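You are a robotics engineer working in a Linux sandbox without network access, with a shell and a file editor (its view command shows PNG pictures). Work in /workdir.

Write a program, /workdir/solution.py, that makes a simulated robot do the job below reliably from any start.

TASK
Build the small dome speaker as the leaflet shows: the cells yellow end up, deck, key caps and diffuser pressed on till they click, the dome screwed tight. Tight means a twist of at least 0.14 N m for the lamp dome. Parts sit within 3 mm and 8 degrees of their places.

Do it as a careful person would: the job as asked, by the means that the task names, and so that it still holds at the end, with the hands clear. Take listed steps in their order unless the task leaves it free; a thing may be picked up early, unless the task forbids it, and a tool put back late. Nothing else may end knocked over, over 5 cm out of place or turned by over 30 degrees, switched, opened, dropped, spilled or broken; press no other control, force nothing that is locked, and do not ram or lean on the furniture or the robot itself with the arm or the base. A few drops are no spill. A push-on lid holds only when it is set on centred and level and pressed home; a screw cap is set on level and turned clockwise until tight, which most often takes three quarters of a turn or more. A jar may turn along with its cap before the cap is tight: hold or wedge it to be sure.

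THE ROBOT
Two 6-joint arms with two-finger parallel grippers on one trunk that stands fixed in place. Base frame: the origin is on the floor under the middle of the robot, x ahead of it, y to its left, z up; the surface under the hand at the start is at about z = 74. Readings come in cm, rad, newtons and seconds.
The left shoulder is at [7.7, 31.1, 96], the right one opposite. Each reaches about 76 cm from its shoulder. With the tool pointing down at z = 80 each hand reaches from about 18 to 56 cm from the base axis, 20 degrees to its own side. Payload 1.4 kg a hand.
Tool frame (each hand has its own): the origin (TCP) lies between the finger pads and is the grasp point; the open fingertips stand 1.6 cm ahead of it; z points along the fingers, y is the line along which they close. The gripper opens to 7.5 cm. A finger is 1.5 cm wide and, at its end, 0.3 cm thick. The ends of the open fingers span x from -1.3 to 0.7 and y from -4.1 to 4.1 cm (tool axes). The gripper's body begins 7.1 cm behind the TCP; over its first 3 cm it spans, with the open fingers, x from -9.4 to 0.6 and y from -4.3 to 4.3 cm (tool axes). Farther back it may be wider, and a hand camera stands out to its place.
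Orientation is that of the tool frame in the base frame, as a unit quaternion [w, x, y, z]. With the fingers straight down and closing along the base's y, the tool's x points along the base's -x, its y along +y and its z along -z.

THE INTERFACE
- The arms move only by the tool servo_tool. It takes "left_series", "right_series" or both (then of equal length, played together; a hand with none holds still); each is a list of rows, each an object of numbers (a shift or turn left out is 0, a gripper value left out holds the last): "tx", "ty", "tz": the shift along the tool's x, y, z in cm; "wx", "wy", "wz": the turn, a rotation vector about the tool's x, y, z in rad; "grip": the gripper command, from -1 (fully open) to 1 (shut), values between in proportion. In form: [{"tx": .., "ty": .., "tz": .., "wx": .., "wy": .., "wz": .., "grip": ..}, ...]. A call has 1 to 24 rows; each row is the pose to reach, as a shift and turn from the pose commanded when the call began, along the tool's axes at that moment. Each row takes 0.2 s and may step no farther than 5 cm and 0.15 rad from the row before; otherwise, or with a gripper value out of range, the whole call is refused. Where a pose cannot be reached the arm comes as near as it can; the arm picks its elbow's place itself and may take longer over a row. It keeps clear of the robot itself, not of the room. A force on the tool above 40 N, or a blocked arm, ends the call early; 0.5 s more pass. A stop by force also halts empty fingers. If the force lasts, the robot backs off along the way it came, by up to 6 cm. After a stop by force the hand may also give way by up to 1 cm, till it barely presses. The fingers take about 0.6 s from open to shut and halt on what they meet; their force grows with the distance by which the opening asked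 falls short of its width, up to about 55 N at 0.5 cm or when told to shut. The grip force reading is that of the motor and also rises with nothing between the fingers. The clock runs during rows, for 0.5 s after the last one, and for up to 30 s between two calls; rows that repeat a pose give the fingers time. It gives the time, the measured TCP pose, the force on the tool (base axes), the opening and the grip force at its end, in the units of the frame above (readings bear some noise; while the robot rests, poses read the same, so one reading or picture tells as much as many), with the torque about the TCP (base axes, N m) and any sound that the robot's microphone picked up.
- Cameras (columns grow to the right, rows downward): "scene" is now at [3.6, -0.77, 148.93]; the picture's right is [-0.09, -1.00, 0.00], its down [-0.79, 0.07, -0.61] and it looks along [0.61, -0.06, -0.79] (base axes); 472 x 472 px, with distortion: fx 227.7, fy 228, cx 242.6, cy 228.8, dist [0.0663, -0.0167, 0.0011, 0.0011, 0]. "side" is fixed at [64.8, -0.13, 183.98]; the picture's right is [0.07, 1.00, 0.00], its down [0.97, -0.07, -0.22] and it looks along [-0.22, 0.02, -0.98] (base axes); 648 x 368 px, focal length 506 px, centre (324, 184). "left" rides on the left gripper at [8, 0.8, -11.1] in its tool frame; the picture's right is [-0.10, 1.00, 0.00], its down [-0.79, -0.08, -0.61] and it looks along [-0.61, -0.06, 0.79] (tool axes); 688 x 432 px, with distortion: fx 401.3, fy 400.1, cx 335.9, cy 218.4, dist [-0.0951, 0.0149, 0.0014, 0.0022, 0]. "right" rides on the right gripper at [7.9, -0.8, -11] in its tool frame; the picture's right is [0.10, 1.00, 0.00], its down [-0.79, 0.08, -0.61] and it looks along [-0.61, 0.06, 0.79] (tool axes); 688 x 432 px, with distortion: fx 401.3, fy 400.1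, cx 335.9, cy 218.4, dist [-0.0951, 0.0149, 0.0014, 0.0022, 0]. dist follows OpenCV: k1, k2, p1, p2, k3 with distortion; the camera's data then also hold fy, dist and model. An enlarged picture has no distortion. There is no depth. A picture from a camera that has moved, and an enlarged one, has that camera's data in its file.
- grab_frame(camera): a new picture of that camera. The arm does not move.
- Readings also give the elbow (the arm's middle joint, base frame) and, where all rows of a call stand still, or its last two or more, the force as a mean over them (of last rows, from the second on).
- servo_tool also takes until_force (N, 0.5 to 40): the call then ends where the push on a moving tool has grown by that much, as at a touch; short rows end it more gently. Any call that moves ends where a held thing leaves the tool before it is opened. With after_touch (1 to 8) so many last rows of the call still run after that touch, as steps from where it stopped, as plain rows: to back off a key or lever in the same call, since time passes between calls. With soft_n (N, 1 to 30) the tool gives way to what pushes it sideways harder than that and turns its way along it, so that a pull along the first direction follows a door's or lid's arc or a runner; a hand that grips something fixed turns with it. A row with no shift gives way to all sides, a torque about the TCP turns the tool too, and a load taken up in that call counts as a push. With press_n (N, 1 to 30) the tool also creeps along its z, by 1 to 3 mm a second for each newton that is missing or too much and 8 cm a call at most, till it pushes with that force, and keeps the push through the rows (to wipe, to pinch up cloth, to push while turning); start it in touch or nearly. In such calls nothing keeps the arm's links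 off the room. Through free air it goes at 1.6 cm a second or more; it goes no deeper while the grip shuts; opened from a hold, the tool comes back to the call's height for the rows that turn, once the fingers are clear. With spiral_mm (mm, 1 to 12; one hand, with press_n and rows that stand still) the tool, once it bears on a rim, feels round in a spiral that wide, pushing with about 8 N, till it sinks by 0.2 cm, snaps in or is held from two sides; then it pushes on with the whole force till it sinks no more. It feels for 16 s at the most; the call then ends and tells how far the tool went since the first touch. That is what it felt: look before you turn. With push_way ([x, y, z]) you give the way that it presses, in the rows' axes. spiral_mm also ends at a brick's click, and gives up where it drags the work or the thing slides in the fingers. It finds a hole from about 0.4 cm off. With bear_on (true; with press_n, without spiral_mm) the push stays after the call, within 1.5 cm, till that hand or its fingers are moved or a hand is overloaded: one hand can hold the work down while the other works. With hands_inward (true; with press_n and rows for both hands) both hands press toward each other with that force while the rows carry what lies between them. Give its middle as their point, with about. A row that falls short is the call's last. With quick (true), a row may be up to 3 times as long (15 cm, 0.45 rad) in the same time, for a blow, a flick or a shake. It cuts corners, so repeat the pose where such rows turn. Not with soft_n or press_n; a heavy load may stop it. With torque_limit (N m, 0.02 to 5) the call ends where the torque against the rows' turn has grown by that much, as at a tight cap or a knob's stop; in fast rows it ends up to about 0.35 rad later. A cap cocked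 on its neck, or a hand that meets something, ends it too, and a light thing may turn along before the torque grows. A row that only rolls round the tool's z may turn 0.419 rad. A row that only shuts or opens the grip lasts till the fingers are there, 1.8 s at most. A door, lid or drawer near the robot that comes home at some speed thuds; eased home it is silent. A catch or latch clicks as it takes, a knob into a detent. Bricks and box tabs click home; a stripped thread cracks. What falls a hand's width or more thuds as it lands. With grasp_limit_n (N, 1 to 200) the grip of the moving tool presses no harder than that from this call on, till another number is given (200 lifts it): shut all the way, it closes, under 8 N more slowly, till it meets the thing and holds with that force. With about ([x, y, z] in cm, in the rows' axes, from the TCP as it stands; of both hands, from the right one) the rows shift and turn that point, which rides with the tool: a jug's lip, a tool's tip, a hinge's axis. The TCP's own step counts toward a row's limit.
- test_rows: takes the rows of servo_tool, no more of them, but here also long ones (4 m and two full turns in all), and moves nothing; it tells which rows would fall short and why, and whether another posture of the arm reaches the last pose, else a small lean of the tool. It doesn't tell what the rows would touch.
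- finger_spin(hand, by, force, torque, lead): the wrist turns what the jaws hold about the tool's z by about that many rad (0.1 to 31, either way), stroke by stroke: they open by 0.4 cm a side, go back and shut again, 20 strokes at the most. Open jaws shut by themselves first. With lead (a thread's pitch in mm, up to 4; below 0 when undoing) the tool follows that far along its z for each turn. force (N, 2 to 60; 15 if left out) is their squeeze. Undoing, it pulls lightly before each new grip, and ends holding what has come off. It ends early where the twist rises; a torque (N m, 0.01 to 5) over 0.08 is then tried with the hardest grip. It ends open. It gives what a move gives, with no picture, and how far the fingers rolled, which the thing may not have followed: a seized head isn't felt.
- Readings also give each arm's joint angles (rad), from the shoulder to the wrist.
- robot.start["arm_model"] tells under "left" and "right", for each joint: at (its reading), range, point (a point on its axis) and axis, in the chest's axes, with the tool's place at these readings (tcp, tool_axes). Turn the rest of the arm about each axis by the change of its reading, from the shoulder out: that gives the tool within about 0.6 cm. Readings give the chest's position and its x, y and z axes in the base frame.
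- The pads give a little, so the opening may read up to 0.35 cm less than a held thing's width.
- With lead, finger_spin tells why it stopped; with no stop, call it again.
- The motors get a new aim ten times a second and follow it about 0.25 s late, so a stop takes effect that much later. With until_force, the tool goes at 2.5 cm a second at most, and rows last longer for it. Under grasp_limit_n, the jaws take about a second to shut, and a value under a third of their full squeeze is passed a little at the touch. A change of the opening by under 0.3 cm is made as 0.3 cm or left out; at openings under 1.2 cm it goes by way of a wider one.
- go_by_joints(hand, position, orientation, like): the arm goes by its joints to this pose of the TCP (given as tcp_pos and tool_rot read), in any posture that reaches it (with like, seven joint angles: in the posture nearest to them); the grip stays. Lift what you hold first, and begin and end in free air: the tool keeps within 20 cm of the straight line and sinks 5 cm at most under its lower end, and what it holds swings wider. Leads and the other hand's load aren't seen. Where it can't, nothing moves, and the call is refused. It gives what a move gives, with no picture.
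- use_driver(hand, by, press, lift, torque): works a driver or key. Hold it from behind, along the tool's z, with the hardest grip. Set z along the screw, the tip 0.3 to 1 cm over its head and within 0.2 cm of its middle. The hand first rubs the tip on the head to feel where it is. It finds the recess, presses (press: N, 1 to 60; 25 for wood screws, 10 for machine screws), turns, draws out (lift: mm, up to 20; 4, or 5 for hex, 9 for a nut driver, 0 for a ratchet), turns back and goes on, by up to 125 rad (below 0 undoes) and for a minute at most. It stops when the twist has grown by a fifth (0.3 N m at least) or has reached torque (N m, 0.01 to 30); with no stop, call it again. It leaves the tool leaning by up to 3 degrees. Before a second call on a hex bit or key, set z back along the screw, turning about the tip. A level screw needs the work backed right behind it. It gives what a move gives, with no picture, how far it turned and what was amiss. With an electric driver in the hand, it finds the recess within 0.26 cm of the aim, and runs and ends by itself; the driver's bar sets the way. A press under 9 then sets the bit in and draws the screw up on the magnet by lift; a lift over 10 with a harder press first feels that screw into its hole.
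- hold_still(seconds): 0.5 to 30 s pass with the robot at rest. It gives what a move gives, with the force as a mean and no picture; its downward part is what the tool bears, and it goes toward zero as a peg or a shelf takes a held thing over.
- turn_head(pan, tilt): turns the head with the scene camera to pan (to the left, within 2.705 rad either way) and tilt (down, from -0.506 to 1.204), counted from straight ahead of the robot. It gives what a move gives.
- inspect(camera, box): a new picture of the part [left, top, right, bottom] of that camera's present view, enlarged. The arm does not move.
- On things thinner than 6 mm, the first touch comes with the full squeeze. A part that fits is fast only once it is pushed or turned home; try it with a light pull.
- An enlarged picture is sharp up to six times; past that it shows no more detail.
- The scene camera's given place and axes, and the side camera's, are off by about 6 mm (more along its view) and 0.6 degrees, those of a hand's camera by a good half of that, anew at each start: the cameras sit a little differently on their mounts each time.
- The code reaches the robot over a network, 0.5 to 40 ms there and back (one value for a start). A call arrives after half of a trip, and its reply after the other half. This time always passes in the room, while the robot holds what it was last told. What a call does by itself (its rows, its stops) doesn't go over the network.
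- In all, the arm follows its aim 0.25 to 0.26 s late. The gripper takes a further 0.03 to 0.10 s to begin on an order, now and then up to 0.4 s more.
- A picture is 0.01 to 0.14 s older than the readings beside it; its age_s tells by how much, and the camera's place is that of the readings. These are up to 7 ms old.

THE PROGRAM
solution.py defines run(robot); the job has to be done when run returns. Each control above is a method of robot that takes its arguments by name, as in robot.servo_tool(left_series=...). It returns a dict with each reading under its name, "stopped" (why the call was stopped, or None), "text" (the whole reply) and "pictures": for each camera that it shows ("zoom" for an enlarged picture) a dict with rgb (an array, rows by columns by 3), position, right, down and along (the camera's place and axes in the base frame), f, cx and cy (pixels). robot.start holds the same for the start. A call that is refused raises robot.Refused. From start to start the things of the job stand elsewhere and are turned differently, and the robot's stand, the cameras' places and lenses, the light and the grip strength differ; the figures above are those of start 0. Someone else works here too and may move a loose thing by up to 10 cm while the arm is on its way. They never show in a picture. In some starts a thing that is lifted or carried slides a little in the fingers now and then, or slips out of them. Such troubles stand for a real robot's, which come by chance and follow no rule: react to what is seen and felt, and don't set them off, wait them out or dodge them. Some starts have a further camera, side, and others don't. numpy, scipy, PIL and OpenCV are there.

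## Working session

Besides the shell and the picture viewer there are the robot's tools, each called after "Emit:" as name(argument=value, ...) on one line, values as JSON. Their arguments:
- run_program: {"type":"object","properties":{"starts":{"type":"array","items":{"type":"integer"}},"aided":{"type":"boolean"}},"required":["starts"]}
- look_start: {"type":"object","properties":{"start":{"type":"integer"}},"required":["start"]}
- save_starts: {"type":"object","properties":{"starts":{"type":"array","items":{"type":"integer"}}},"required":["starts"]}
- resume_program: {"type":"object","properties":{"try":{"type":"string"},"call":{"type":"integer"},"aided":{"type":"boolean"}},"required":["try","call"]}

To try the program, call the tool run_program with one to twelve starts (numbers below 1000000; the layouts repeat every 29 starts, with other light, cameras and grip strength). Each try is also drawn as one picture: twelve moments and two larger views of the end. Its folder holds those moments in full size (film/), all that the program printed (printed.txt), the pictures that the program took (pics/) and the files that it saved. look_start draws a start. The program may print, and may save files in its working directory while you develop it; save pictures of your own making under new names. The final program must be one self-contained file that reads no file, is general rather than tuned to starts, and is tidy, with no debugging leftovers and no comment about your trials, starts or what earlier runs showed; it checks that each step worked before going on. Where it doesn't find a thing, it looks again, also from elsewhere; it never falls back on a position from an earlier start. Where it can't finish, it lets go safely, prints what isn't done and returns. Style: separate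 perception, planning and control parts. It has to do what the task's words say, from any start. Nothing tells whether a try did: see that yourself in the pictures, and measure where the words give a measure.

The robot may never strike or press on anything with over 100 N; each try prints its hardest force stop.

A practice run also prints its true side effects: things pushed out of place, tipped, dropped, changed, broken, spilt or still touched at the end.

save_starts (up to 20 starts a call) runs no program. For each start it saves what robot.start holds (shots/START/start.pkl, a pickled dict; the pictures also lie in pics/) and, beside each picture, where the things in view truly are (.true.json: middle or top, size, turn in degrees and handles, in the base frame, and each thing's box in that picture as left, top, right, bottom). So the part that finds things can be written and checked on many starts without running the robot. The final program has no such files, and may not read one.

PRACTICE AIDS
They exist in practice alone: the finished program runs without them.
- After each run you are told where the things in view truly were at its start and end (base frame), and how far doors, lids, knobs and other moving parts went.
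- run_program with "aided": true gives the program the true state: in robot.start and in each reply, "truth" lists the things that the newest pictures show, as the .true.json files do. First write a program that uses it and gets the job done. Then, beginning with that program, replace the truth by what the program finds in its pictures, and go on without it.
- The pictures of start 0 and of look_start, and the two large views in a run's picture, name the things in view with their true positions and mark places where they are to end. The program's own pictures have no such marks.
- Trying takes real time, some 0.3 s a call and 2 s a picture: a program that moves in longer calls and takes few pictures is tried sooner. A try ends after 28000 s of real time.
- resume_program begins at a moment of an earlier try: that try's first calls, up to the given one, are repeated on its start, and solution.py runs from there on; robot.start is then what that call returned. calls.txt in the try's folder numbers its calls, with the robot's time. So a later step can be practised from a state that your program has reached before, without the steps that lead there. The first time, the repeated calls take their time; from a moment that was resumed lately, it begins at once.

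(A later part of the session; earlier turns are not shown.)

```bash
cd /workdir; cat src/22_fit.py src/25_world.py
```

```text
class Match:
    """A shape laid onto a picture: its pose in the camera's frame and how well it agrees."""

    def __init__(self, view, shape, frame, spread, others=()):
        """Looks for the shape near frame; spread is the covariance of that guess along its own axes."""
        self.view, self.shape, self.others = view, shape, others
        self.frame, self.score, self.samples, self.information = frame, 0.0, 0.0, np.zeros((6, 6))
        certainty, random = np.linalg.inv(spread), np.random.default_rng(0)
        outline = Outline(view, shape, frame, others)
        if outline.count < 12:
            return
        slopes = outline.slopes(frame)
        doubt = 3 * np.sqrt(np.percentile(((slopes @ spread) * slopes).sum(1), 90))
        if doubt > 24:
            self._slide(spread)
        for reach, blur, trials, widths in ((24, 1.5, 150, (5, 4, 3, 3, 2, 2, 1.5, 1.5)),
                                            (10, 1.2, 60, (3, 2, 2, 1.5, 1.2, 1.2)), (4, 1.0, 1, (1.5, 1, 1, 1))):
            if reach > max(10, 2.4 * doubt):
                continue
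            if self.frame is not frame:
                outline = Outline(view, shape, self.frame, others)
            if outline.count < 12:
                return
            slopes = outline.slopes(self.frame)
            scatter = np.linalg.inv(slopes.T @ slopes * 6 / (outline.count * (0.45 * reach) ** 2) + certainty)
            steps = random.normal(size=(trials, 6)) @ np.linalg.cholesky(scatter).T
            steps[0] = 0
            prior = difference(self.frame, frame), certainty
            step, score, self.information = descend(outline, self.frame, prior, reach, blur, steps, widths)
            self.frame = nudged(self.frame, step)
        self.samples = outline.weights.sum()
        self.score = score / self.samples

    def _slide(self, spread):
        """Moves the shape across the picture to where its edges and colours agree best."""
        middle = np.array([0, 0, self.shape.height / 2])
        here = self.view.project(apply(self.frame, middle))
        slopes = np.array([self.view.project(apply(nudged(self.frame, 1e-4 * step), middle)) - here
                           for step in np.eye(6)]).T / 1e-4
        scatter = slopes @ spread @ slopes.T + 9 * np.eye(2)
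        shifts, scores = slide_scores(self.view, self.shape, self.frame, self.others,
                                      min(3.5 * np.sqrt(np.diag(scatter).max()), 260))
        scores -= 0.005 * ((shifts @ np.linalg.inv(scatter)) * shifts).sum(1)
        self.frame = nudged(self.frame, spread @ slopes.T @ np.linalg.solve(scatter, shifts[scores.argmax()]))

    def merit(self):
        return self.score * min(1.0, 0.1 + 1.2 * self.colour_score())

    def colour_score(self):
        pixels, colours = surface_samples(self.view, self.shape, self.frame, self.others)
        return float(colour_agreement(self.view.tones(pixels, 1.0), colours).mean()) if len(pixels) else 0.5


def surface_samples(view, shape, frame, others, count=40):
    """Pixels that should show the shape, with the colour of each."""
    corners = view.project(apply(frame, shape.corners()))
    grid = np.meshgrid(*np.linspace(corners.min(0), corners.max(0), 18).T)
    pixels = np.stack(grid, -1).reshape(-1, 2)
    pixels = pixels[view.contains(pixels)]
    rays = view.rays(pixels)
    depth, colours = cast_scene([(shape, frame)], rays)
    keep = np.flatnonzero((depth < cast_scene(others, rays)[0]) & (colours != UNKNOWN))
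    keep = np.random.default_rng(0).permutation(keep)[:count]
    return pixels[keep], colours[keep]


def colour_agreement(tones, colours):
    """From 0 to 1, for tones (samples x ... x 3) against one colour for each sample."""
    expected = TONES[colours].reshape((len(colours),) + (1,) * (tones.ndim - 2) + (3,))
    vivid = np.linalg.norm(expected[..., 1:], axis=-1)
    hue = expected[..., 1:] / (vivid[..., None] + 1e-6)
    miss = tones - expected
    fading = (miss[..., 1:] * hue).sum(-1)
    turning = miss[..., 1] * hue[..., 1] - miss[..., 2] * hue[..., 0]
    return np.exp(-0.5 * ((miss[..., 0] / 0.8) ** 2 + (fading / (0.18 + 0.32 * vivid)) ** 2
                          + (turning / (0.17 + 0.08 * vivid)) ** 2))


def slide_scores(view, shape, frame, others, reach):
    """Shifts of the shape's image by up to reach pixels, and how well the picture agrees with each."""
    size = view.focal[0] * shape.radius / max(frame[2, 3], 5.0)
    blur = float(max(np.clip(np.round(size / 16), 2, 4), np.ceil(reach / 70)))
    line = np.arange(-np.ceil(reach / blur), np.ceil(reach / blur) + 1) * blur
    shifts = np.stack(np.meshgrid(line, line), -1).reshape(-1, 2).astype(np.float32)
    scores = np.zeros(len(shifts))
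    outline = Outline(view, shape, frame, others, spacing=float(np.clip(size / 4, 4, 24)))
    if outline.count:
        pixels, normals = outline.place(frame)
        across, along = (view.tones((pixels + blur * way)[:, None] + shifts, blur)
                         - view.tones((pixels - blur * way)[:, None] + shifts, blur)
                         for way in (normals, normals[:, ::-1] * (1, -1)))
        strength = np.maximum(outline.response(across) - np.linalg.norm(along, axis=-1), 0)
        half = np.where(outline.contrast.any(1), 0.2, 0.06)[:, None]
        scores += outline.weights @ (strength / (strength + half)) / outline.weights.sum()
    pixels, colours = surface_samples(view, shape, frame, others)
    if len(pixels):
        scores += 0.5 * colour_agreement(view.tones(pixels[:, None] + shifts, blur), colours).mean(0)
    return shifts, scores


def coloured_spots(views, shape, level):
    """The spots of a grid on the table near which some (view, camera pose) pairs show the colour of a shape."""
    square = np.stack(np.meshgrid(*[np.linspace(-5.5, 5.5, 28)] * 2, [0.2 + min(shape.height, 2) / 2]), -1)
    for spot in np.array(list(product(range(24, 72, 9), range(-66, 56, 9), [level]))):
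        view, camera = most_central(views, spot + (0, 0, shape.height / 2))
        pixels = view.project(apply(inverse(camera), spot + square.reshape(1, -1, 3)))
        agreement = colour_agreement(view.tones(pixels, 1.0), np.array([shape.core().main_colour()]))
        if offside(view, camera, spot) < 1.1 and agreement.max() > 0.6:
            yield spot


def search_table(views, shape, spots, rests, others):
    """Matches of a shape near some spots on the table, each with its pose in the base frame.

    views are (view, camera pose) pairs; rests are the poses in which the shape may rest on a spot, each with
    how far it may be tilted from that; others are the (shape, pose) pairs of the things known to be there.
    """
    seeds = [(*seed, tilt) for spot in spots for rest, tilt in rests
             for seed in _seeds(views, shape.core(), shifted(rest, spot))]
    taken = [(apply(place, (0, 0, other.height / 2))[:2], other.radius) for other, place in others]
    matches = []
    for _, place, view, camera, tilt in sorted(seeds, key=lambda seed: -seed[0]):
        middle = apply(place, (0, 0, shape.height / 2))
        is_free = all(np.hypot(*(middle[:2] - at)) > 0.7 * (radius + shape.radius) for at, radius in taken)
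        is_new = all(np.linalg.norm((place - other)[:3, 3]) > 0.7 or place[:3, 2] @ other[:3, 2] < 0.95
                     for _, other in matches)
        if is_free and is_new and len(matches) < 6 + len(rests):
            hiding = [(other, inverse(camera) @ other_place) for other, other_place in others]
            spread = spread_about(place, middle, (0.3, 0.3, 0.3 + 3 * tilt, 0.03 + tilt, 0.03 + tilt, 0.15))
            match = match_any_heading(view, shape, inverse(camera) @ place, spread, hiding)
            match.score *= min(1.0, match.samples / (1 + 0.7 * Outline(view, shape, match.frame).weights.sum()))
            matches.append((match, camera @ match.frame))
    return matches


def offside(view, camera, point):
    """How far from the middle of a picture a point shows; 1 at its border."""
    return np.abs(2 * view.project(apply(inverse(camera), point)) / (view.width, view.height) - 1).max()


def most_central(views, point):
    return min(views, key=lambda entry: offside(*entry[:2], point))


def _seeds(views, shape, place):
    """The likeliest places of a round shape within a few cm of a pose on the table."""
    middle = apply(place, (0, 0, shape.height / 2))
    view, camera = most_central(views, middle)
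    frame = inverse(camera) @ place
    scale = view.focal[0] / frame[2, 3]
    shifts, scores = slide_scores(view, shape, frame, (), 5.2 * scale)
    for _ in range(2):
        best = shifts[scores.argmax()]
        ray = camera[:3, :3] @ view.rays(view.project(apply(inverse(camera), middle)) + best)
        found = camera[:3, 3] + ray * (middle[2] - camera[2, 3]) / ray[2]
        yield scores.max(), shifted(place, found - middle), view, camera
        scores = scores * (np.linalg.norm(shifts - best, axis=1) > 1.5 * shape.radius * scale)


def match_any_heading(view, shape, frame, spread, others):
    """Matches a shape whose turn about its own axis may be far from that of frame."""
    plain, details = Match(view, shape, frame, spread, others), shape.details()
    if not details.rings:
        return plain
    core = Match(view, shape.core(), frame, spread, others)
    if core.score < 0.25:
        return plain

    def support(outline, trial):
        if not outline.count:
            return 0.0
        return outline.peaks(trial, 1, 1.2, 1)[1][:, 0] @ outline.weights / (outline.weights.sum() + 10)

    trials = []
    for sector in range(0, 360, 24):
        outline = Outline(view, details, core.frame @ upright(0, 0, 0, sector * DEG), others, spacing=5.0)
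        trials += [(support(outline, core.frame @ upright(0, 0, 0, yaw)), yaw)
                   for yaw in (sector + np.arange(-12, 12, 3)) * DEG]
    yaws = []
    for _, yaw in sorted(trials, reverse=True):
        if len(yaws) < 3 and all(abs(wrap(yaw - other)) > 15 * DEG for other in yaws):
            yaws.append(yaw)
    near = variances(0.15, 0.15, 0.15, 0.02, 0.02, 0.04)
    matches = [Match(view, shape, core.frame @ upright(0, 0, 0, yaw), near, others) for yaw in yaws] + [plain]
    # Of headings that look alike, the one nearer to the guess wins.
    return max(matches, key=lambda match: support(Outline(view, details, match.frame, others, 5.0), match.frame)
               * (1 + 0.03 * np.cos(yaw_of(inverse(frame) @ match.frame))))


class Belief:
    """A Kalman filter over named groups of small errors."""

    def __init__(self):
        self.mean, self.covariance, self.slots = np.zeros(0), np.zeros((0, 0)), {}

    def __getitem__(self, key):
        return self.mean[self.slots[key]]

    def renew(self, key, covariance, kept=0.0):
        """Keeps a share of what is known of a group of errors and draws the rest anew."""
        if key not in self.slots:
            self.slots[key] = slice(len(self.mean), len(self.mean) + len(covariance))
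            self.mean, self.covariance = (np.pad(a, (0, len(covariance))) for a in (self.mean, self.covariance))
        slot = self.slots[key]
        self.mean[slot] *= kept
        self.covariance[slot] *= kept
        self.covariance[:, slot] *= kept
        self.loosen(key, (1 - kept ** 2) * covariance)

    def loosen(self, key, covariance):
        self.covariance[self.slots[key], self.slots[key]] += covariance

    def predict(self, camera, node):
        """The pose of a node in a camera's frame, and its covariance."""
        frame, slopes = self._linearised(camera, node)
        return frame, slopes @ self.covariance @ slopes.T

    def surprise(self, camera, node, seen, information):
        """The squared miss of a pose that was seen, in standard deviations."""
        frame, spread = self.predict(camera, node)
        miss = difference(frame, seen)
        return miss @ np.linalg.solve(np.eye(6) + information @ spread, information) @ miss

    def update(self, camera, node, seen, information):
        before = self.mean.copy()
        for _ in range(3):
            frame, slopes = self._linearised(camera, node)
            miss = difference(frame, seen) + slopes @ (self.mean - before)
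            cross = self.covariance @ slopes.T
            gain = cross @ np.linalg.solve(np.eye(6) + information @ slopes @ cross, information)
            self.mean = before + gain @ miss
            if np.abs(miss).max() < 0.02:
                break
        self.covariance -= gain @ cross.T
        self.covariance = (self.covariance + self.covariance.T) / 2

    def _linearised(self, camera, node):
        frame, slopes = inverse(camera.pose()) @ node.pose(), np.zeros((6, len(self.mean)))
        for key in set(camera.keys() + node.keys()):
            for i in range(self.slots[key].start, self.slots[key].stop):
                self.mean[i] += 1e-5
                slopes[:, i] = difference(frame, inverse(camera.pose()) @ node.pose()) / 1e-5
                self.mean[i] -= 1e-5
        return frame, slopes


class Node:
    """Something whose pose hangs on that of a parent (None for the base), with an uncertain error."""

    def __init__(self, belief, parent=None, frame=np.eye(4), spread=np.zeros((6, 6))):
        self.belief = belief
        self.attach(parent, frame, spread)

    def attach(self, parent, frame, spread):
        self.parent, self.frame = parent, frame
        self.belief.renew(self, spread)

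    def local(self):
        return nudged(self.frame, self.belief[self])

    def pose(self):
        return self.parent.pose() @ self.local() if self.parent else self.local()

    def keys(self):
        return [self] + (self.parent.keys() if self.parent else [])


class Hand(Node):
    """What is known of one arm: its readings, and how far its tool truly lies from them."""

    WOBBLE = variances(0.035, 0.035, 0.035, 0.0012, 0.0012, 0.0012)   # what joint offsets don't explain
    PLAY = 0.0021                                                     # of the first joint, either way

    def __init__(self, belief, start, side):
        super().__init__(belief, spread=self.WOBBLE)
        self.side, self.kinematics, self.slack = side, Kinematics(start, side), 0.0
        belief.renew((self, "joints"), variances(0.02, 0.02, 0.02, 0.06, 0.06, 0.06, 0.001))
        self.joints = np.array(start[side + "_joint angles"], float)[Kinematics.JOINTS]
        self.reading = self._tool_reading(start)
        self.take(start)
        self.lens = View(start["pictures"][side])
        self.camera = Node(belief, self, inverse(self.reading) @ self.lens.frame,
                           variances(0.3, 0.3, 0.5, 0.006, 0.006, 0.006))
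        self.fingers, self.has_seen_fingers = Node(belief, self), False

    def _tool_reading(self, reply):
        w, x, y, z = reply[self.side + "_tool_rot"]
        return pose(reply[self.side + "_tcp_pos"], Rotation.from_quat([x, y, z, w]).as_matrix())

    def take(self, reply):
        self.gap, self.gripping = reply[self.side + "_finger_gap"], reply[self.side + "_gripper_force"] > 5
< truncated lines 294-336 >
... a hand has last seen or held it
        self.false_leads = []       # places where it was taken to be and was not
        self.misses = []            # the headings of the grips that have failed on it
        self.beyond = []            # the hands that have failed to reach it

    def whole(self):
        """What moves when the part is pushed: the part itself, or the foot once it has been fitted."""
        return self.parent if self.done and isinstance(self.parent, Part) else self

    def is_known(self):
        return self.parent is not None and (not isinstance(self.parent, Part) or self.parent.is_known())

    def lose(self):
        if isinstance(self.parent, Hand):
            self.has_fallen, self.last_pose = True, self.pose()
        self.whole().parent = None

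    def plausibility(self, place):
        """A weight for a pose in which the part seems to show, from how near that is to where it last was."""
        middle, last = apply(place, (0, 0, self.shape.height / 2)), self.last_pose
        weight = 0.7 ** sum(np.hypot(*(middle - lead)[:2]) < 2.5 for lead in self.false_leads) * (middle[0] < 69)
        if last is None:
            return weight
        return weight * (0.94 + 0.06 * place[:3, 2] @ last[:3, 2]) / (1 + np.hypot(*(place - last)[:2, 3]) / 150)

    def rests(self):
        """The poses in which the part may rest on the origin of the table top or on a tray, each with a doubt."""
        ways = [[(yaw_of(self.pose()), 0.0)], [(turn * DEG, QUARTER) for turn in range(0, 360, 30)], [(0.0, np.pi)]]
        return [(self.shape.resting((0, 0, TRAY_FLOOR / 2), heading, lean), self.tilt_doubt(lean))
                for heading, lean in sum(ways[:1 + self.has_fallen * self.design.topples], [])]

    def tilt_doubt(self, lean):
        """A fallen part that is flat, or lies on its side, may be propped up by a tray's rim."""
        return 0.12 if self.has_fallen and (lean == QUARTER or not self.design.topples) else 0.004

    def width(self, grip=None):
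        """What lies between the jaws in a grip, by default the one that holds the part."""
        along = self.local()[1, 2] if grip is None else grip[2, 1]
        return self.shape.height if abs(along) > 0.7 else self.design.width

    def depth(self, tool):
        """How far the fingertips reach down past the top of the part at a pose of the tool."""
        return apply(self.pose(), self.shape.corners())[:, 2].max() - apply(tool, FINGERTIP)[2]

    def middle(self):
        return apply(self.pose(), (0, 0, self.shape.height / 2))

    def is_seated(self, proud=0.0):
        """Whether the part is in its place on the foot, or at most proud over it."""
        miss = self.local()[:3, 3] - self.design.seat
        return (isinstance(self.parent, Part) and np.hypot(*miss[:2]) < 0.25 and -0.35 < miss[2] < proud + 0.25
                and lean_of(self.local()) < 5 * DEG)

    def doubt(self, *sigmas):
        """Allows for the part having shifted along, and turned about, its parent's axes."""
        pivot = np.array([0, 0, 1.0]) if isinstance(self.parent, Hand) else self.local()[:3, 3]
        self.belief.loosen(self, spread_about(self.local(), pivot, sigmas))

    def unsettle(self):
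        """Allows for the part having slid in the fingers, on the table or off its seat."""
        if isinstance(self.parent, Hand):
            self.doubt(0.4, 0.05, 0.4, 0.05, 0.15, 0.05)
        elif isinstance(self.whole().parent, Part):
            self.doubt(0.3, 0.3, 0.8, 0.1, 0.1, 0.1)
        else:
            self.whole().doubt(0.8, 0.8, 0.1, 0, 0, 0.15)


class World:
    """The parts and hands as the cameras have seen them."""

    def __init__(self, robot):
        self.robot, self.belief = robot, Belief()
        self.table = Node(self.belief, None, upright(0, 0, TABLE), variances(0, 0, 0.3, 0, 0, 0))
        self.hands = {side: Hand(self.belief, robot.start, side) for side in ("left", "right")}
        self.parts = [Part(self.belief, design) for design in designs()]
        self.foot = self.parts[0]
        self.head, self.head_lens = None, None
        self._speaker = Part(self.belief, replace(self.foot.design, name="speaker"))

    def take(self, reply):
        for hand in self.hands.values():
            hand.take(reply)

    def level(self):
        """The height of the table top."""
        return self.table.pose()[2, 3]

    def known(self, but=()):
        return [part for part in self.parts if part.is_known() and part not in but]

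    def held_by(self, hand):
        return next((part for part in self.parts if part.parent is hand), None)

    def speaker(self):
        """All that has been built, as one thing to look for."""
        speaker = self._speaker
        speaker.shape, speaker.done = foot_shape(), True
        for part in self.parts[1:]:
            if part.done:
                speaker.shape.add(part.shape, np.array([*part.design.seat[:2], part.local()[2, 3]]))
        speaker.attach(self.foot, np.eye(4), variances(0.05, 0.05, 0.05, 0.005, 0.005, 0.01))
        return speaker

    def seat(self, part):
        return self.foot.pose() @ pose(part.design.seat)

    def headroom(self, part):
        """How far over its seat a part clears all that has been built."""
        return max(part.design.entry, self.speaker().shape.height - part.design.seat[2]) if self.foot.done else 0.0

    def rest(self, part, frame, shift, turn):
        """Takes a part to lie loose at this pose, give or take a shift (cm) and a turn about the vertical."""
        if part.whole() is not part:
            part, frame = self.foot, frame @ inverse(part.local())
        part.lean = round(lean_of(frame) / QUARTER) * QUARTER
        local, tilt = inverse(self.table.pose()) @ frame, part.tilt_doubt(part.lean)
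        part.attach(self.table, local,
                    spread_about(local, local[:3, 3], (shift, shift, 0.13 + 5 * tilt, tilt, tilt, turn)))

    def hold(self, part, hand, grip):
        """Takes a part to be clamped by a hand, whose jaws have centred it."""
        local = inverse(hand.pose()) @ part.pose()
        local[1, 3] -= apply(local, apply(grip, (0, 0, 1)))[1]
        part.attach(hand, local, spread_about(local, np.array([0, 0, 1.0]), (0.08, 0.03, 0.08, 0.02, 0.03, 0.03)))

    def settle(self, part, place):
        """Takes a part to have been let go on its seat."""
        local = upright(*part.design.seat, yaw_of(inverse(self.foot.pose()) @ place))
        part.attach(self.foot, local, variances(0.05, 0.05, 0.3, 0.015, 0.015, 0.02))
        self.foot.doubt(0.1, 0.1, 0, 0, 0, 0.02)

    # ---- searching the table

    def head_views(self):
        """Enlarged pictures of the head camera that cover the table, each with the camera."""
        if self.head is None:
            self.robot.turn_head(pan=-0.1, tilt=1.0)
            self.head_lens = View(self.robot.grab_frame(camera="scene")["pictures"]["scene"])
            self.head = Node(self.belief, None, self.head_lens.frame, variances(0.6, 0.6, 1.0, 0.01, 0.01, 0.01))
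        views = []
        for x, y in ((48, 36), (48, 9), (48, -18), (48, -46), (28, 24), (28, -4), (28, -32)):
            spot = apply(inverse(self.head_lens.frame), (x, y, TABLE + 2))
            pixel, half = self.head_lens.project(spot), self.head_lens.focal[0] * 20 / spot[2]
            views.append((self._enlarged("scene", pixel - half, pixel + half), self.head))
        return views

    def is_still_there(self, part, views):
        view, camera = most_central([(view, camera.pose(), camera) for view, camera in views], part.middle())[::2]
        return self.sight(camera, view, part) > 0

    def find(self, part, views, least_promise=0.22, near=None):
        """Searches the table for a part in some (view, camera) pairs; tells whether it was found."""
        others = [(other.shape, other.pose()) for other in self.known(but=[part])]
        placed, level = [(view, camera.pose()) for view, camera in views], self.level()
        spots = coloured_spots(placed, part.shape, level) if near is None else [(*near[:2], level)]
        matches = search_table(placed, part.shape, spots, part.rests(), others)
        promises = [match.merit() * part.plausibility(place) for match, place in matches]
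        if max(promises, default=0.0) < least_promise:
            return False
        match, place = matches[np.argmax(promises)]
        self.rest(part, part.shape.at_rest(place, level + TRAY_FLOOR / 2), 2.0, 0.2)
        self._accept(dict(views)[match.view], part, match)
        return True

    # ---- looking at what is known

    def _enlarged(self, camera, low, high):
        box = [round(float(value), 1) for value in (*low, *high)]
        return View(self.robot.inspect(camera=camera, box=box)["pictures"]["zoom"])

    def picture(self, hand, points, margin):
        """A picture of a hand's camera, enlarged to hold these points with a margin (cm) around them."""
        seen = apply(inverse(hand.camera.pose()), points)
        pixels, scale = hand.lens.project(seen), hand.lens.focal[0] / max(np.median(seen[:, 2]), 8)
        size = np.array([hand.lens.width, hand.lens.height], float)
        low, high = np.clip(pixels.min(0) - margin * scale, 0, size), np.clip(pixels.max(0) + margin * scale, 0, size)
        half = size / 2 * min(1.0, max(((high - low) / size).max(), scale / 70, 1 / 6))
        middle = np.clip((low + high) / 2, half, size - half)
        view = self._enlarged(hand.side, middle - half, middle + half)
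        hand.move_to(view.frame @ inverse(hand.camera.frame), hand.joints)
        return view

    def overview(self, hand):
        return self._enlarged(hand.side, (0, 0), (hand.lens.width, hand.lens.height)), hand.camera

    def picture_of(self, hand, parts):
        doubt = max(np.trace(self.belief.predict(hand.camera, part)[1][:3, :3]) for part in parts) ** 0.5
        points = np.concatenate([apply(part.pose(), part.shape.corners()) for part in parts])
        return self.picture(hand, points, 0.6 + 2 * doubt)

    def sight(self, camera, view, part, matcher=Match, wide=True):
        """Looks for a part where a picture should show it, then around there, and learns from it.

        Returns how much of it should show, as a number below zero if it is not there.
        """
        scenery, whole, showing = self._scenery(camera, part), part.whole(), 0.0
        trusted = self.belief.mean.copy(), self.belief.covariance.copy(), whole.frame
        # A part in the fingers or on the speaker may be in deep shade, where clear edges have to do without colour.
        near = 0.3, 0.18, 10, np.inf if part.parent is self.table else 0.48
        for least_score, least_merit, least_samples, clear_score in (near, (0.4, 0.28, 25, np.inf))[:1 + wide]:
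            frame, spread = self.belief.predict(camera, part)
            leeway = 2 * spread + variances(0.08, 0.08, 0.08, 0.012, 0.012, 0.02)
            match = matcher(view, part.shape, frame, leeway, scenery)
            if match.samples < least_samples:
                break
            showing = showing or match.samples
            if match.score > clear_score or match.score > least_score and match.merit() > least_merit:
                if whole.parent is self.table:
                    self._follow(part, camera.pose() @ match.frame, np.sqrt(np.trace(spread[:3, :3])))
                if self._accept(camera, part, match):
                    return showing
                if camera.parent:
                    camera.parent.unsettle()
            part.unsettle()
        self.belief.mean, self.belief.covariance, whole.frame = trusted
        return -showing

    def _follow(self, part, seen, doubt):
        """Takes a loose part to have been moved if it shows far from where it was."""
        was = part.pose()
        turn = yaw_of(seen @ inverse(was))
        if np.hypot(*(seen - was)[:2, 3]) > max(1.5, 1.7 * doubt) or abs(turn) > 0.15:
            self.rest(part, pose((*seen[:2, 3], was[2, 3]), rot((0, 0, turn)) @ was[:3, :3]), 2.0, 0.2)

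    def look(self, hand, part, matcher=Match):
        is_there = self.sight(hand.camera, self.picture_of(hand, [part]), part, matcher) > 0
        if is_there:
            part.last_pose = part.pose()
        return is_there

    def look_how_it_rests(self, hand, part):
        view = self.picture(hand, apply(part.pose(), part.shape.corners()), 3.5)
        return self.find(part, [(view, hand.camera)], near=part.middle())

    def look_at_fingers(self, hand):
        """Learns where the camera sits on the hand."""
        tips = [(x, y * (hand.gap / 2 + 1), z) for z, x, _, _ in FINGER[:2] for y in (-1, 1)]
        view = self.picture(hand, apply(hand.pose(), tips), 1.5)
        frame, spread = self.belief.predict(hand.camera, hand.fingers)
        shape = fingers_shape(hand.gap)
        matches = [Match(view, shape, shifted(frame, (0, 0, depth)), spread) for depth in np.linspace(-1.5, 1.5, 7)]
        best = max(matches, key=lambda match: match.score)
        best = Match(view, shape, best.frame, spread / 4)
        hand.has_seen_fingers = best.score > 0.5 and self._accept(hand.camera, hand.fingers, best)

    def sight_fingers(self, camera, view, hand):
        frame, spread = self.belief.predict(camera, hand.fingers)
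        others = [(part.shape, inverse(camera.pose()) @ part.pose()) for part in self.known()
                  if np.linalg.norm(part.middle() - hand.pose()[:3, 3]) < 14]
        match = Match(view, fingers_shape(hand.gap), frame, 2 * spread + variances(*[0.03] * 3, *[0.002] * 3), others)
        return match.score > 0.3 and self._accept(camera, hand.fingers, match)

    def _scenery(self, camera, part):
        """What else may show in a picture of a part, in the camera's frame."""
        back, here = inverse(camera.pose()), part.middle()
        bodies = [(fingers_shape(hand.gap), back @ hand.pose()) for hand in self.hands.values()
                  if np.linalg.norm(hand.pose()[:3, 3] - here) < 16 or hand is camera.parent]
        own = [each for each in self.parts if each is part or each.done and part is self._speaker]
        return bodies + [(other.shape, back @ other.pose()) for other in self.known(but=own)
                         if np.linalg.norm(other.middle() - here) < 9 + other.shape.radius + part.shape.radius]

    def _accept(self, camera, node, match):
        """Learns from a match, unless it goes against what is known."""
        ray, size = inverse(match.frame)[:3, 3], match.shape.radius
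        noise = variances(0.012, 0.012, 0.012, *[0.002 + 0.012 / size] * 3)
        noise[:3, :3] += np.outer(ray, ray) * (0.002 + 0.008 / size) ** 2
        information = 0.3 * match.information
        information = np.linalg.solve(np.eye(6) + information @ noise, information)
        if self.belief.surprise(camera, node, match.frame, information) > 35:
            return False
        self.belief.update(camera, node, match.frame, information)
        return True
```

```bash
cd /workdir; sed -n 95,150p src/25_world.py; cat src/30_plan.py
```

```text
        self.camera = Node(belief, self, inverse(self.reading) @ self.lens.frame,
                           variances(0.3, 0.3, 0.5, 0.006, 0.006, 0.006))
        self.fingers, self.has_seen_fingers = Node(belief, self), False

    def _tool_reading(self, reply):
        w, x, y, z = reply[self.side + "_tool_rot"]
        return pose(reply[self.side + "_tcp_pos"], Rotation.from_quat([x, y, z, w]).as_matrix())

    def take(self, reply):
        self.gap, self.gripping = reply[self.side + "_finger_gap"], reply[self.side + "_gripper_force"] > 5
        self.force, self.torque = np.array(reply[self.side + "_ft_force"]), np.array(reply[self.side + "_torque"])
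        self.move_to(self._tool_reading(reply), np.array(reply[self.side + "_joint angles"])[Kinematics.JOINTS])

    def move_to(self, reading, guess):
        joints = self.kinematics.solve(reading, guess)
        joints = guess if joints is None else joints
        step = difference(self.reading, reading)
        travel = max(np.linalg.norm(step[:3]) + 15 * np.linalg.norm(step[3:]) - 0.05, 0.0)
        self.belief.renew(self, self.WOBBLE, np.exp(-travel / 12))
        self.slack = float(np.clip(self.slack + (joints[0] - self.joints[0]) / self.PLAY, -1, 1))
        self.reading, self.joints = reading, joints

    def unsettle(self):
        """Allows for the joints' offsets having been misjudged."""
        self.belief.loosen((self, "joints"), variances(0.002, 0.002, 0.002, 0.004, 0.004, 0.004, 0))

    def offsets(self):
        """True joint angles less those that are read."""
        errors = self.belief[self, "joints"]
        return errors[:6] - np.eye(6)[0] * self.slack * (self.PLAY + errors[6])

    def pose(self):
        return nudged(self.kinematics.forward(self.joints + self.offsets())[0], self.belief[self])

    def keys(self):
        return [self, (self, "joints")]

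    def joints_for(self, tool, guess=None):
        """The joint readings at which the tool truly has this pose, or None."""
        joints = self.kinematics.solve(nudged(tool, -self.belief[self]), guess)
        return None if joints is None else joints - self.offsets()


class Part(Node):
    """One part. Its parent is the table, a hand or the foot; without one it has not been found."""

    def __init__(self, belief, design):
        super().__init__(belief)
        self.design, self.name, self.shape = design, design.name, design.shape
        self.done = False
        self.has_fallen = False     # and has not been seen standing since
        self.lean = 0.0             # in which it has last rested: none, a quarter or half a turn
        self.last_pose = None       # in which a hand has last seen or held it
        self.false_leads = []       # places where it was taken to be and was not
        self.misses = []            # the headings of the grips that have failed on it
        self.beyond = []            # the hands that have failed to reach it


# ======================================================================
# Planning
# ======================================================================

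FAR_EDGE = 73.0     # the hands stay short of the leaflet and of what stands behind the trays
PLATE = 17.0, 87.5  # the front and the top of the plate that the arms stand on
SAG = 1.2           # how far below its way a moving hand may hang
STRAY = 15.0        # the radius that is kept clear around the place from which the speaker has gone
TAKE_SPARE, LEAVE_SPARE = 0.6, 0.35     # between each open jaw and the part


@lru_cache(maxsize=64)
def hand_balls(gap):
    """The gripper, its wrist and its camera as balls (x, y, z, radius) in the tool's frame."""
    balls = []
    for z in (1.55, 1.2, 0.8, 0.3, -0.3, -1.1, -1.9, -2.7, -3.5, -4.3, -5.0, -6.0, -6.9):
        front, inner, outer = (np.interp(-z, -FINGER[:, 0], FINGER[:, i]) for i in (1, 2, 3))
        for x in np.linspace(front, FINGER_BACK, 2 + int((FINGER_BACK - front) / 0.5)):
            balls += [(x, side * (gap / 2 + y), z, 0.0) for side in (-1, 1)
                      for y in np.linspace(max(inner, 0), outer, 2 + int((outer - inner) / 1.2))]
    balls += [(x, y, -8.4, 1.6) for x in np.linspace(-8.4, -0.4, 6) for y in np.linspace(-3.6, 3.6, 6)]
    balls += [(-4.4, 0, z, 4.2) for z in (-12, -16, -20, -24)]
    balls += [(8.6, y, -12.2, 3.0) for y in (-0.8, 0.8)] + [(3.5, 0, -13, 2.0)]
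    return np.array(balls)


def part_balls(part):
    """Points on the rims of a part, in its own frame."""
    balls = []
    for x, y, _, radius, bottom, top in part.design.solids:
        angles = np.linspace(0, 2 * np.pi, 6 + int(6 * radius), endpoint=False)
        for z in np.linspace(bottom, top, 2 + int((top - bottom) / 2)):
            balls += [(x + radius * np.cos(a), y + radius * np.sin(a), z, 0.0) for a in angles]
    return np.array(balls)


def moved_balls(frame, balls):
    return np.c_[apply(frame, balls[:, :3]), balls[:, 3]]


class Room:
    """The free space around one hand."""

    def __init__(self, world, hand, without=None):
        things = [(part.pose(), part.design.solids) for part in world.known(but=[without]) if part.parent is not hand]
        if world.foot.done and not world.foot.is_known():
            things.append((world.table.pose() @ world.foot.local(), [(0, 0, 0, STRAY, 0, world.speaker().shape.height)]))
        self.things = [(place, inverse(place), np.array(solids, float).T) for place, solids in things]
        self.table = world.level()
        other, = (each for each in world.hands.values() if each is not hand)
        elbow, wrist = other.kinematics.forward(other.joints)[2][2:4]
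        gripper = hand_balls(other.gap)
        gripper = np.r_[gripper[gripper[:, 3] > 0], gripper[gripper[:, 3] == 0][::12] + (0, 0, 0, 0.7)]
        self.other_arm = np.r_[moved_balls(other.pose(), gripper), np.c_[np.linspace(elbow, wrist, 7), np.full(7, 5.0)]]

    def clearance(self, balls, floor):
        """How far some balls keep from everything, a plane at floor over the table included."""
        points, radii = balls[:, :3], balls[:, 3]
        least = (points[:, 2] - 1.3 * radii).min() - self.table - floor
        low, high = points[:, :2].min(0), points[:, :2].max(0)
        for place, back, (x, y, inner, outer, bottom, top) in self.things:
            if np.maximum(low - place[:2, 3], place[:2, 3] - high).max() < outer.max() + 6:
                local = apply(back, points)
                ring = np.hypot(local[:, :1] - x, local[:, 1:2] - y)
                side = np.maximum(np.where(inner > 0, inner - ring, -np.inf), ring - outer)
                over = np.maximum(bottom - local[:, 2:], local[:, 2:] - top)
                distance = np.hypot(np.maximum(side, 0), np.maximum(over, 0)) + np.minimum(np.maximum(side, over), 0)
                least = min(least, (distance.min(1) - radii).min())
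        coarse = np.r_[balls[radii > 0], balls[::10]]
        apart = cdist(coarse[:, :3], self.other_arm[:, :3]) - coarse[:, 3:] - self.other_arm[:, 3]
        off_plate = np.hypot(*np.maximum(points[:, ::2] - PLATE, 0).T) - radii
        return min(least, apart.min() - 2.0, off_plate.min(), FAR_EDGE - (points[:, 0] + radii).max())


def is_folded(hand, tool):
    """Whether the hand's camera would come close to its own shoulder."""
    return np.hypot(*(apply(tool, (8.6, 0, -12.2))[:2] - hand.kinematics.base)) < 10.0


def strain(hand, tool):
    """A cost for the arm's posture at a pose of its tool; infinite where it cannot get there."""
    joints = hand.joints_for(tool)
    if joints is None:
        return np.inf
    spare = np.minimum(joints - hand.kinematics.limits[:, 0], hand.kinematics.limits[:, 1] - joints)
    spare[2] -= 0.25
    if spare.min() < 0.04 or is_folded(hand, tool):
        return np.inf
    return float((np.maximum(0, 1 - spare / 0.4) ** 2).sum() * 2 + 0.12 * joints[5] ** 2 + (joints[4] - np.pi / 2) ** 2)


def grip_pose(design, heading, tilt, side):
    """The tool's pose in a standing part's frame when it holds the part."""
    rotation = hand_rotation(heading, tilt)
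    spot = {"foot": (side * POST_X, 0, 0), "grille": 4.55 * side * rotation[:, 1]}.get(design.name, (0, 0, 0))
    pad = FINGERTIP + (0.5 * np.sin(tilt) - 0.1, 0, 0)
    height = design.grip_height + max((FINGER_BACK - pad[0]) * np.sin(tilt), 0)
    return pose(np.array(spot) + (0, 0, height) - rotation @ pad, rotation)


def standing_grips(design):
    """The grips on a standing part, each with a cost."""
    sides = (-1, 1) if design.name in ("foot", "grille") else (1,)
    headings, tilts = np.arange(0, 360, 90 if design.name == "board" else 10) * DEG, np.arange(0, 45, 4) * DEG
    return [(grip_pose(design, heading, tilt, side), 6 * (tilt - 0.07) ** 2)
            for side, heading, tilt in product(sides, headings, tilts)]


def fallen_grips(part, quarters, tilts):
    """Grips on the middle of a fallen part, each with a cost: across it at even quarter turns, else on its ends."""
    place, half = part.pose(), min(part.shape.radius, part.shape.height / 2)
    grips = []
    for quarter, tilt in product(quarters, np.array(tilts) * DEG):
        rotation = hand_rotation(heading_of(place) + quarter * QUARTER, tilt)
        past = np.clip((half - 0.25 - FINGER_BACK * abs(np.sin(tilt))) / np.cos(tilt), 0, 0.7)
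        grip = inverse(place) @ pose(part.middle() - rotation @ (FINGERTIP - (0, 0, past)), rotation)
        if part.width(grip) < FULL_GAP - 2 * TAKE_SPARE:
            # What has rolled against a rim leaves room for the fingers only at its ends.
            grips.append((grip, 2 * tilt ** 2 + (quarter % 2 == 0)))
    return grips


def opening(width, spare):
    return float(np.clip(width + 2 * spare, 1.4, FULL_GAP))


@dataclass
class Transfer:
    """How a part gets to a goal: the tool's pose on the part, and the part's pose in the end."""

    grip: np.ndarray
    goal: np.ndarray


def plan_transfer(world, hand, part, goals, grips=None):
    """The best way for a hand to take a part and set it at a goal, or None. Goals and grips come with costs."""
    start, headroom, known = part.pose(), world.headroom(part), {}
    taking, leaving = (Room(world, hand), TAKE_SPARE), (Room(world, hand, without=part), LEAVE_SPARE)

    def cost_at(tool, width, lift, room, spare):
        key = spare, width, (tool.round(2) + 0.0).tobytes()
        if key not in known:
            known[key] = strain(hand, tool)
            if np.isfinite(known[key]):
                clearance = room.clearance(moved_balls(tool, hand_balls(opening(width, spare))), 0.0)
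                known[key] += 4 * max(0.0, 1 - clearance / 0.6) ** 2 if clearance > 0.1 else np.inf
            if np.isfinite(known[key]):
                known[key] += 0.3 * strain(hand, shifted(tool, (0, 0, lift + 3.0)))
        return known[key]

    takes = []
    for grip, cost in grips or standing_grips(part.design):
        tool = start @ grip
        alike = np.cos(heading_of(tool) - np.array(part.misses))
        cost += 3 * (abs(alike) > 0.85).sum() + (alike > 0.85).sum()
        takes.append((cost + cost_at(tool, part.width(grip), part.depth(tool), *taking), grip))
    best, least = None, np.inf
    for take_cost, grip in sorted(takes, key=lambda take: take[0])[:60]:
        for goal, goal_cost in goals:
            if take_cost + goal_cost < least:
                cost = take_cost + goal_cost + cost_at(goal @ grip, part.width(grip), headroom, *leaving)
                if cost < least:
                    best, least = Transfer(grip, goal), cost
    return best


def has_room(world, part, spot):
    return all(np.hypot(*(other.middle() - spot)[:2]) > other.shape.radius + part.shape.radius + 4
               for other in world.known(but=[part]))


def sites(world):
    """Goals for the foot, where both hands reach it well and its cups face the robot."""
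    spot = min(product((32, 29), (0, -4, 4, -8, 8), [world.level()]),
               key=lambda each: (not has_room(world, world.foot, each), np.hypot(each[0] - 32, each[1])))
    return [(upright(*spot, (turn - 80) * DEG), (turn / 40) ** 2) for turn in range(-170, 181, 10)]


def seats(world, part):
    """Goals for a part on the speaker."""
    turns = (0,) if part.design.keyed else range(0, 360, 10)
    return [(world.seat(part) @ upright(0, 0, 0, turn * DEG), 0.0) for turn in turns]


def free_spots(world, hand, part, lean):
    """Goals on the bare table between the robot and the trays, where a part has room.

    A part that does not stand yet points square to the arm, since the hand tilts best that way.
    """
    side = np.sign(hand.kinematics.base[1])
    spots = [(x, side * y, world.level()) for x in (29, 26) for y in (20, 26, 14, 32)]
    spots = [spot for spot in spots if has_room(world, part, spot)][:3]
    return [(part.shape.resting(spot, hand.kinematics.bearing(spot) + turn, lean),
             rank + 5 * abs(np.cos(turn)) * (lean > 1)) for rank, spot in enumerate(spots)
            for turn in np.arange(0, 360, 30) * DEG]


def plan_clearing(world, hand, part):
    """How a hand takes a fallen part from above and lays it on a free spot, or None."""
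    grips = fallen_grips(part, range(4), range(-10, 31, 5))
    return plan_transfer(world, hand, part, free_spots(world, hand, part, part.lean), grips)


def plan_righting(world, hand, part):
    """How a hand tips a fallen part a quarter turn toward standing, or so far that it drops the rest; or None."""
    tipping = np.arctan2(2 * part.shape.radius, part.shape.height)
    goals = [(goal, cost + 5 * share) for share in (0, 0.2, 0.4, 0.6)
             for goal, cost in free_spots(world, hand, part, part.lean - QUARTER + share * tipping)]
    grips = fallen_grips(part, (0, 2), (*range(-39, -24, 3), *range(27, 49, 3)))
    return plan_transfer(world, hand, part, goals, grips)


def plan_spot(world, hand, part):
    """Where a hand can set down the part that it holds in the way that it has rested, or None."""
    room, balls = Room(world, hand), hand_balls(opening(part.width(), LEAVE_SPARE))
    grip, goals = inverse(part.local()), free_spots(world, hand, part, part.lean)
    for place, _ in sorted(goals, key=lambda goal: goal[1] + strain(hand, goal[0] @ grip)):
        if room.clearance(moved_balls(place @ grip, balls), 0.0) > -0.2:
            return place
    return None


def plan_stroke(world, hand, part):
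    """The upright grip from which a hand can turn a part farthest clockwise, and that angle."""
    room, balls, step = Room(world, hand, without=part), hand_balls(FULL_GAP), 5 * DEG
    best, free = (None, 0.0), 0
    for heading in np.arange(-2 * np.pi, 2 * np.pi, step):
        grip = grip_pose(part.design, heading, 0.0, 1)
        tool = part.pose() @ grip
        is_free = strain(hand, tool) < 1.2 and room.clearance(moved_balls(tool, balls), 0.0) > 0.3
        free = free + 1 if is_free else 0
        if (free - 1) * step > best[1]:
            best = grip, (free - 1) * step
    return best


def view_pose(point, rotation, distance, angle=22 * DEG):
    """A pose of the tool from which its camera sees a point clear of the fingers."""
    return pose(point - rotation @ (8 - distance * np.sin(angle), 0, distance * np.cos(angle) - 11), rotation)


def plan_view(world, hand, point, distance, turn, tilt):
    """A free pose from which a hand's camera sees a point, or None.

    The hand is tilted by about tilt, and turned by about turn from the way that its arm points.
    """
    room, balls, heading = Room(world, hand), hand_balls(FULL_GAP), hand.kinematics.bearing(point) + turn
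    options = [(abs(swing) / 20 + abs(lean) / 10 + back / 4, swing, lean, back) for swing in range(-120, 121, 20)
               for lean in (-20, -10, 0, 10, 20, 30) for back in (0, 3, 6, 10)]
    for _, swing, lean, back in sorted(options):
        tool = view_pose(point, hand_rotation(heading + swing * DEG, tilt + lean * DEG), distance + back)
        if strain(hand, tool) < 4 and room.clearance(moved_balls(tool, balls), TRAY_RIM) > 2:
            return tool
    return None


def interpolate(hand, start, goal, stride):
    """Tool poses and joint readings on an arc about the arm's base; None if out of reach."""
    first, last = hand.joints_for(start), hand.joints_for(goal)
    if first is None or last is None:
        return None
    length = max(np.linalg.norm((goal - start)[:3, 3]), 32 * np.linalg.norm(difference(start, goal)[3:]),
                 28 * np.abs(last - first).max())
    path, base, limits = [], hand.kinematics.base, hand.kinematics.limits
    ends = np.array([(np.hypot(*(end[:2, 3] - base)), hand.kinematics.bearing(end[:3, 3]), end[2, 3])
                     for end in (start, goal)])
    for share in np.linspace(0, 1, 2 + int(length / stride))[1:]:
        blend = first + share * (last - first) + hand.offsets()
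        radius, bearing, z = ends[0] + share * (ends[1] - ends[0])
        tool = pose((base[0] + radius * np.cos(bearing), base[1] + radius * np.sin(bearing), z),
                    hand.kinematics.forward(blend)[0][:3, :3])
        joints = hand.joints_for(tool, blend)
        if joints is None or (joints < limits[:, 0]).any() or (joints > limits[:, 1]).any():
            return None
        path.append((tool, joints))
    return path


def plan_route(world, hand, goal, gap):
    """The lowest free way for a hand and its load: up, across and down. Returns its corners, or None."""
    start, room = hand.pose(), Room(world, hand)
    load = world.held_by(hand)
    balls = np.concatenate([hand_balls(hand.gap), hand_balls(gap)[::3]]
                           + ([moved_balls(load.local(), part_balls(load))] if load else []))

    def clearance(tool, sag=0.0):
        return room.clearance(moved_balls(shifted(tool, (0, 0, -sag)), balls), TRAY_RIM - 0.5)

    def is_free(first, last, margin, sag=0.0):
        path = interpolate(hand, first, last, 1.2)
        return path is not None and all(clearance(tool, sag) >= margin for tool, _ in path[::2] + path[1::2])

    def corners_over(end, sag):
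        margin, inward = min(1.0, clearance(end) - 0.2), np.r_[unit(hand.kinematics.base - end[:2, 3]), 0]
        for height in (0, 1.5, 3, 5, 7.5, 10, 13, 17):
            for pull in (0, 3, 6):
                corner = shifted(end, pull * inward + (0, 0, height))
                if np.isfinite(strain(hand, corner)) or not height + pull:
                    if clearance(corner, sag) >= 1.0 and is_free(end, corner, margin):
                        yield height + pull, corner
                    break

    for sag in (SAG, SAG / 2):
        pairs = [(a + b, up, down) for (a, up), (b, down) in product(corners_over(start, sag), corners_over(goal, sag))]
        for _, up, down in sorted(pairs, key=lambda pair: pair[0]):
            if is_free(up, down, 1.0, sag):
                return [up, down, goal]
    return None
```

```bash
cd /workdir; cat src/40_control.py
```

```text
# ======================================================================
# Control
# ======================================================================

class Trouble(Exception):
    """A step has not worked."""


class Arm:
    """Moves one soft arm. The poses given to it are true poses of its tool."""

    ROW = ("tx", "ty", "tz", "wx", "wy", "wz")
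    STIFFNESS = 100.0 * np.array([70, 70, 66, 12, 10, 10])      # N cm for a rad of each joint
    FRICTION_LAG = 0.35                                         # how far the tool trails its command

    def __init__(self, world, side):
        self.world, self.hand = world, world.hands[side]
        self.command = self.hand.reading
        self.heard = ""

    def play(self, commands, grip=None, **options):
        """Runs through some commanded poses; tells whether the arm went to the end."""
        poses, last = [], self.command
        for command in commands:
            step = difference(last, command)
            count = 1 + int(max(np.linalg.norm(step[:3]) / 4.5, np.linalg.norm(step[3:]) / 0.12))
            poses += [nudged(last, step * (i + 1) / count) for i in range(count)]
            last = command
        for first in range(0, len(poses), 16):
            batch = poses[first:first + 16]
            rows = [dict(zip(self.ROW, difference(self.command, each).tolist())) for each in batch]
            if grip is not None:
                rows = [row | {"grip": grip} for row in rows]
            try:
                reply = self.world.robot.servo_tool(**{self.hand.side + "_series": rows}, **options)
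            except self.world.robot.Refused as refusal:
                raise Trouble(f"a move was refused: {refusal}") from refusal
            self.world.take(reply)
            self.heard += reply["text"]
            cut_short = reply["stopped"] or "out of reach" in reply["text"]
            self.command = self.hand.reading if cut_short else batch[-1]
            if cut_short:
                return False
        return True

    # ---- the gripper

    def set_gap(self, gap):
        self.play([self.command], grip=float(np.clip(1 - 2 * gap / FULL_GAP, -1, 1)))

    def clamp(self, force):
        self.play([self.command], grip=1.0, grasp_limit_n=force)

    # ---- free motion

    def travel(self, goal, gap=None):
        """Goes to a pose around whatever is in the way, and sets the jaws to a gap."""
        corners = plan_route(self.world, self.hand, goal, gap or self.hand.gap)
        if corners is None:
            raise Trouble(f"the {self.hand.side} hand has no free way")
        start = self.hand.pose()
        for corner, stride in zip(corners, (2.0, 3.0, 1.5)):
            if np.abs(corner - start).max() > 1e-6:
                path = interpolate(self.hand, start, corner, stride)
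                commands = [self.hand.kinematics.forward(joints)[0] for _, joints in path]
                if not self.play(commands):
                    raise Trouble(f"the {self.hand.side} hand was stopped on its way")
                self.command = nudged(self.command, 0.4 * difference(self.command, self.hand.reading))
            if gap and abs(gap - self.hand.gap) > 0.25:
                self.set_gap(gap)
            start = corner
        self.come_to_rest()

    def come_to_rest(self):
        """Waits till the arm stands still, since a picture is a little older than its readings."""
        for _ in range(4):
            before = self.hand.joints
            self.play([self.command])
            if np.abs(self.hand.joints - before).max() < 0.003:
                break

    def move_toward(self, tool, rows=1):
        """Moves the command by as much as the tool lies from a pose."""
        joints = self.hand.joints_for(tool, self.hand.joints)
        if joints is None:
            raise Trouble(f"the {self.hand.side} hand cannot reach")
        self._move_command(self.hand.kinematics.forward(joints)[0], rows)

    def _move_command(self, wanted, rows):
        reading = self.hand.reading
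        goal = pose(self.command[:3, 3] + (wanted - reading)[:3, 3],
                    wanted[:3, :3] @ reading[:3, :3].T @ self.command[:3, :3])
        step = difference(self.command, goal)
        if not self.play([nudged(self.command, step * (i + 1) / rows) for i in range(rows)]):
            raise Trouble(f"the {self.hand.side} hand was stopped")

    def rise(self, height):
        """Goes straight up, slowly."""
        self.move_toward(shifted(self.hand.pose(), (0, 0, height + 2 * self.FRICTION_LAG)), 2 + int(height / 0.8))

    # ---- motion close to things

    def steer(self, goal, point):
        """Brings a point of the tool right over where it lies at the goal, without going down."""
        for _ in range(5):
            miss = apply(goal, point) - apply(self.hand.pose(), point)
            if np.hypot(*miss[:2]) < 0.15 and np.linalg.norm(difference(self.hand.pose(), goal)[3:]) < 1.5 * DEG:
                break
            self.move_toward(shifted(goal, (0, 0, -miss[2])), 1 + int(np.hypot(*miss[:2])))

    def lower(self, goal, point, height, step=0.25, gain=0.6):
        """Steers a point of the tool down to a height over where it lies at the goal.

        Ends early where something holds the tool up. Returns the height that is left over the goal.
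        """
        lost, allowance = 0.0, 0.7 + 2 * self.FRICTION_LAG
        while True:
            now = self.hand.pose()
            spot = apply(now, point)
            miss = apply(goal, point) - spot
            left = -miss[2] - height
            if left < 0.06 or lost > allowance and (self.hand.reading - self.command)[2, 3] > 0.8:
                return -miss[2]
            drop = float(np.clip(left, 0.12, max(step, 0.4 * left) if lost < 0.3 else step))
            turn = rot(gain * rotvec(goal[:3, :3] @ now[:3, :3].T))
            self.move_toward(pose(spot + (*gain * miss[:2], -drop), turn @ now[:3, :3]) @ pose(-point),
                             1 + int(drop / 0.5))
            sunk = spot[2] - apply(self.hand.pose(), point)[2]
            lost = max(0.0, lost + drop - sunk)
            if sunk > 0.6 * drop and allowance > 0.7:
                lost, allowance = 0.0, 0.7

    def _bearing(self, joints, point, force):
        """The command that makes a point of the tool push straight down while the joints stay as they are."""
        tool, jacobian, _ = self.hand.kinematics.forward(joints + self.hand.offsets())
        push = np.array([0, 0, -force])
        yielding = jacobian.T @ np.r_[push, np.cross(tool[:3, :3] @ point, push)] / self.STIFFNESS
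        return self.hand.kinematics.forward(joints + yielding)[0]

    def ease(self):
        """Takes the push off whatever the tool bears on."""
        sunk = self.hand.reading[2, 3] - self.command[2, 3]
        self.play([nudged(self.command, share * difference(self.command, self.hand.reading))
                   for share in np.linspace(0, 1, 2 + int(max(sunk, 0) / 1.5))[1:]])

    def press(self, point, forces, done):
        """Pushes a point of the tool straight down with growing force till done() says so."""
        joints, trim = self.hand.joints, inverse(self.hand.reading) @ self.command
        for force in forces:
            if done():
                break
            step = difference(self.command, self._bearing(joints, point, force) @ trim)
            if not self.play([nudged(self.command, share * step) for share in (0.5, 1, 1)]):
                break
        self.ease()
        return done()

    def twist(self, axis, sweep, push, torque):
        """Turns the tool clockwise about the vertical through a point, pushing down, till it meets a torque.

        Returns the torque that it met at the end.
        """
        tool = self.hand.pose()
        point = apply(inverse(tool), axis)

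        def go_through(*angles):
            joints = [self.hand.joints_for(turned_about(tool, axis, -each), self.hand.joints) for each in angles]
            return all(each is not None for each in joints) and self.play([self._bearing(each, point, push)
                                                                           for each in joints])

        angle, felt, moving = 0.0, [0.0] * 3, go_through(0, 0, 0)
        while moving and angle < sweep and np.mean(felt) < torque:
            step = min(float(np.clip(0.7 * (torque - felt[-1]), 0.03, 0.2)), 0.03 + angle, 0.01 + sweep - angle)
            moving = go_through(angle + step / 2, angle + step)
            angle, felt = angle + step, felt[1:] + [self.hand.torque[2]]
        self.ease()
        return float(np.mean(felt))
```

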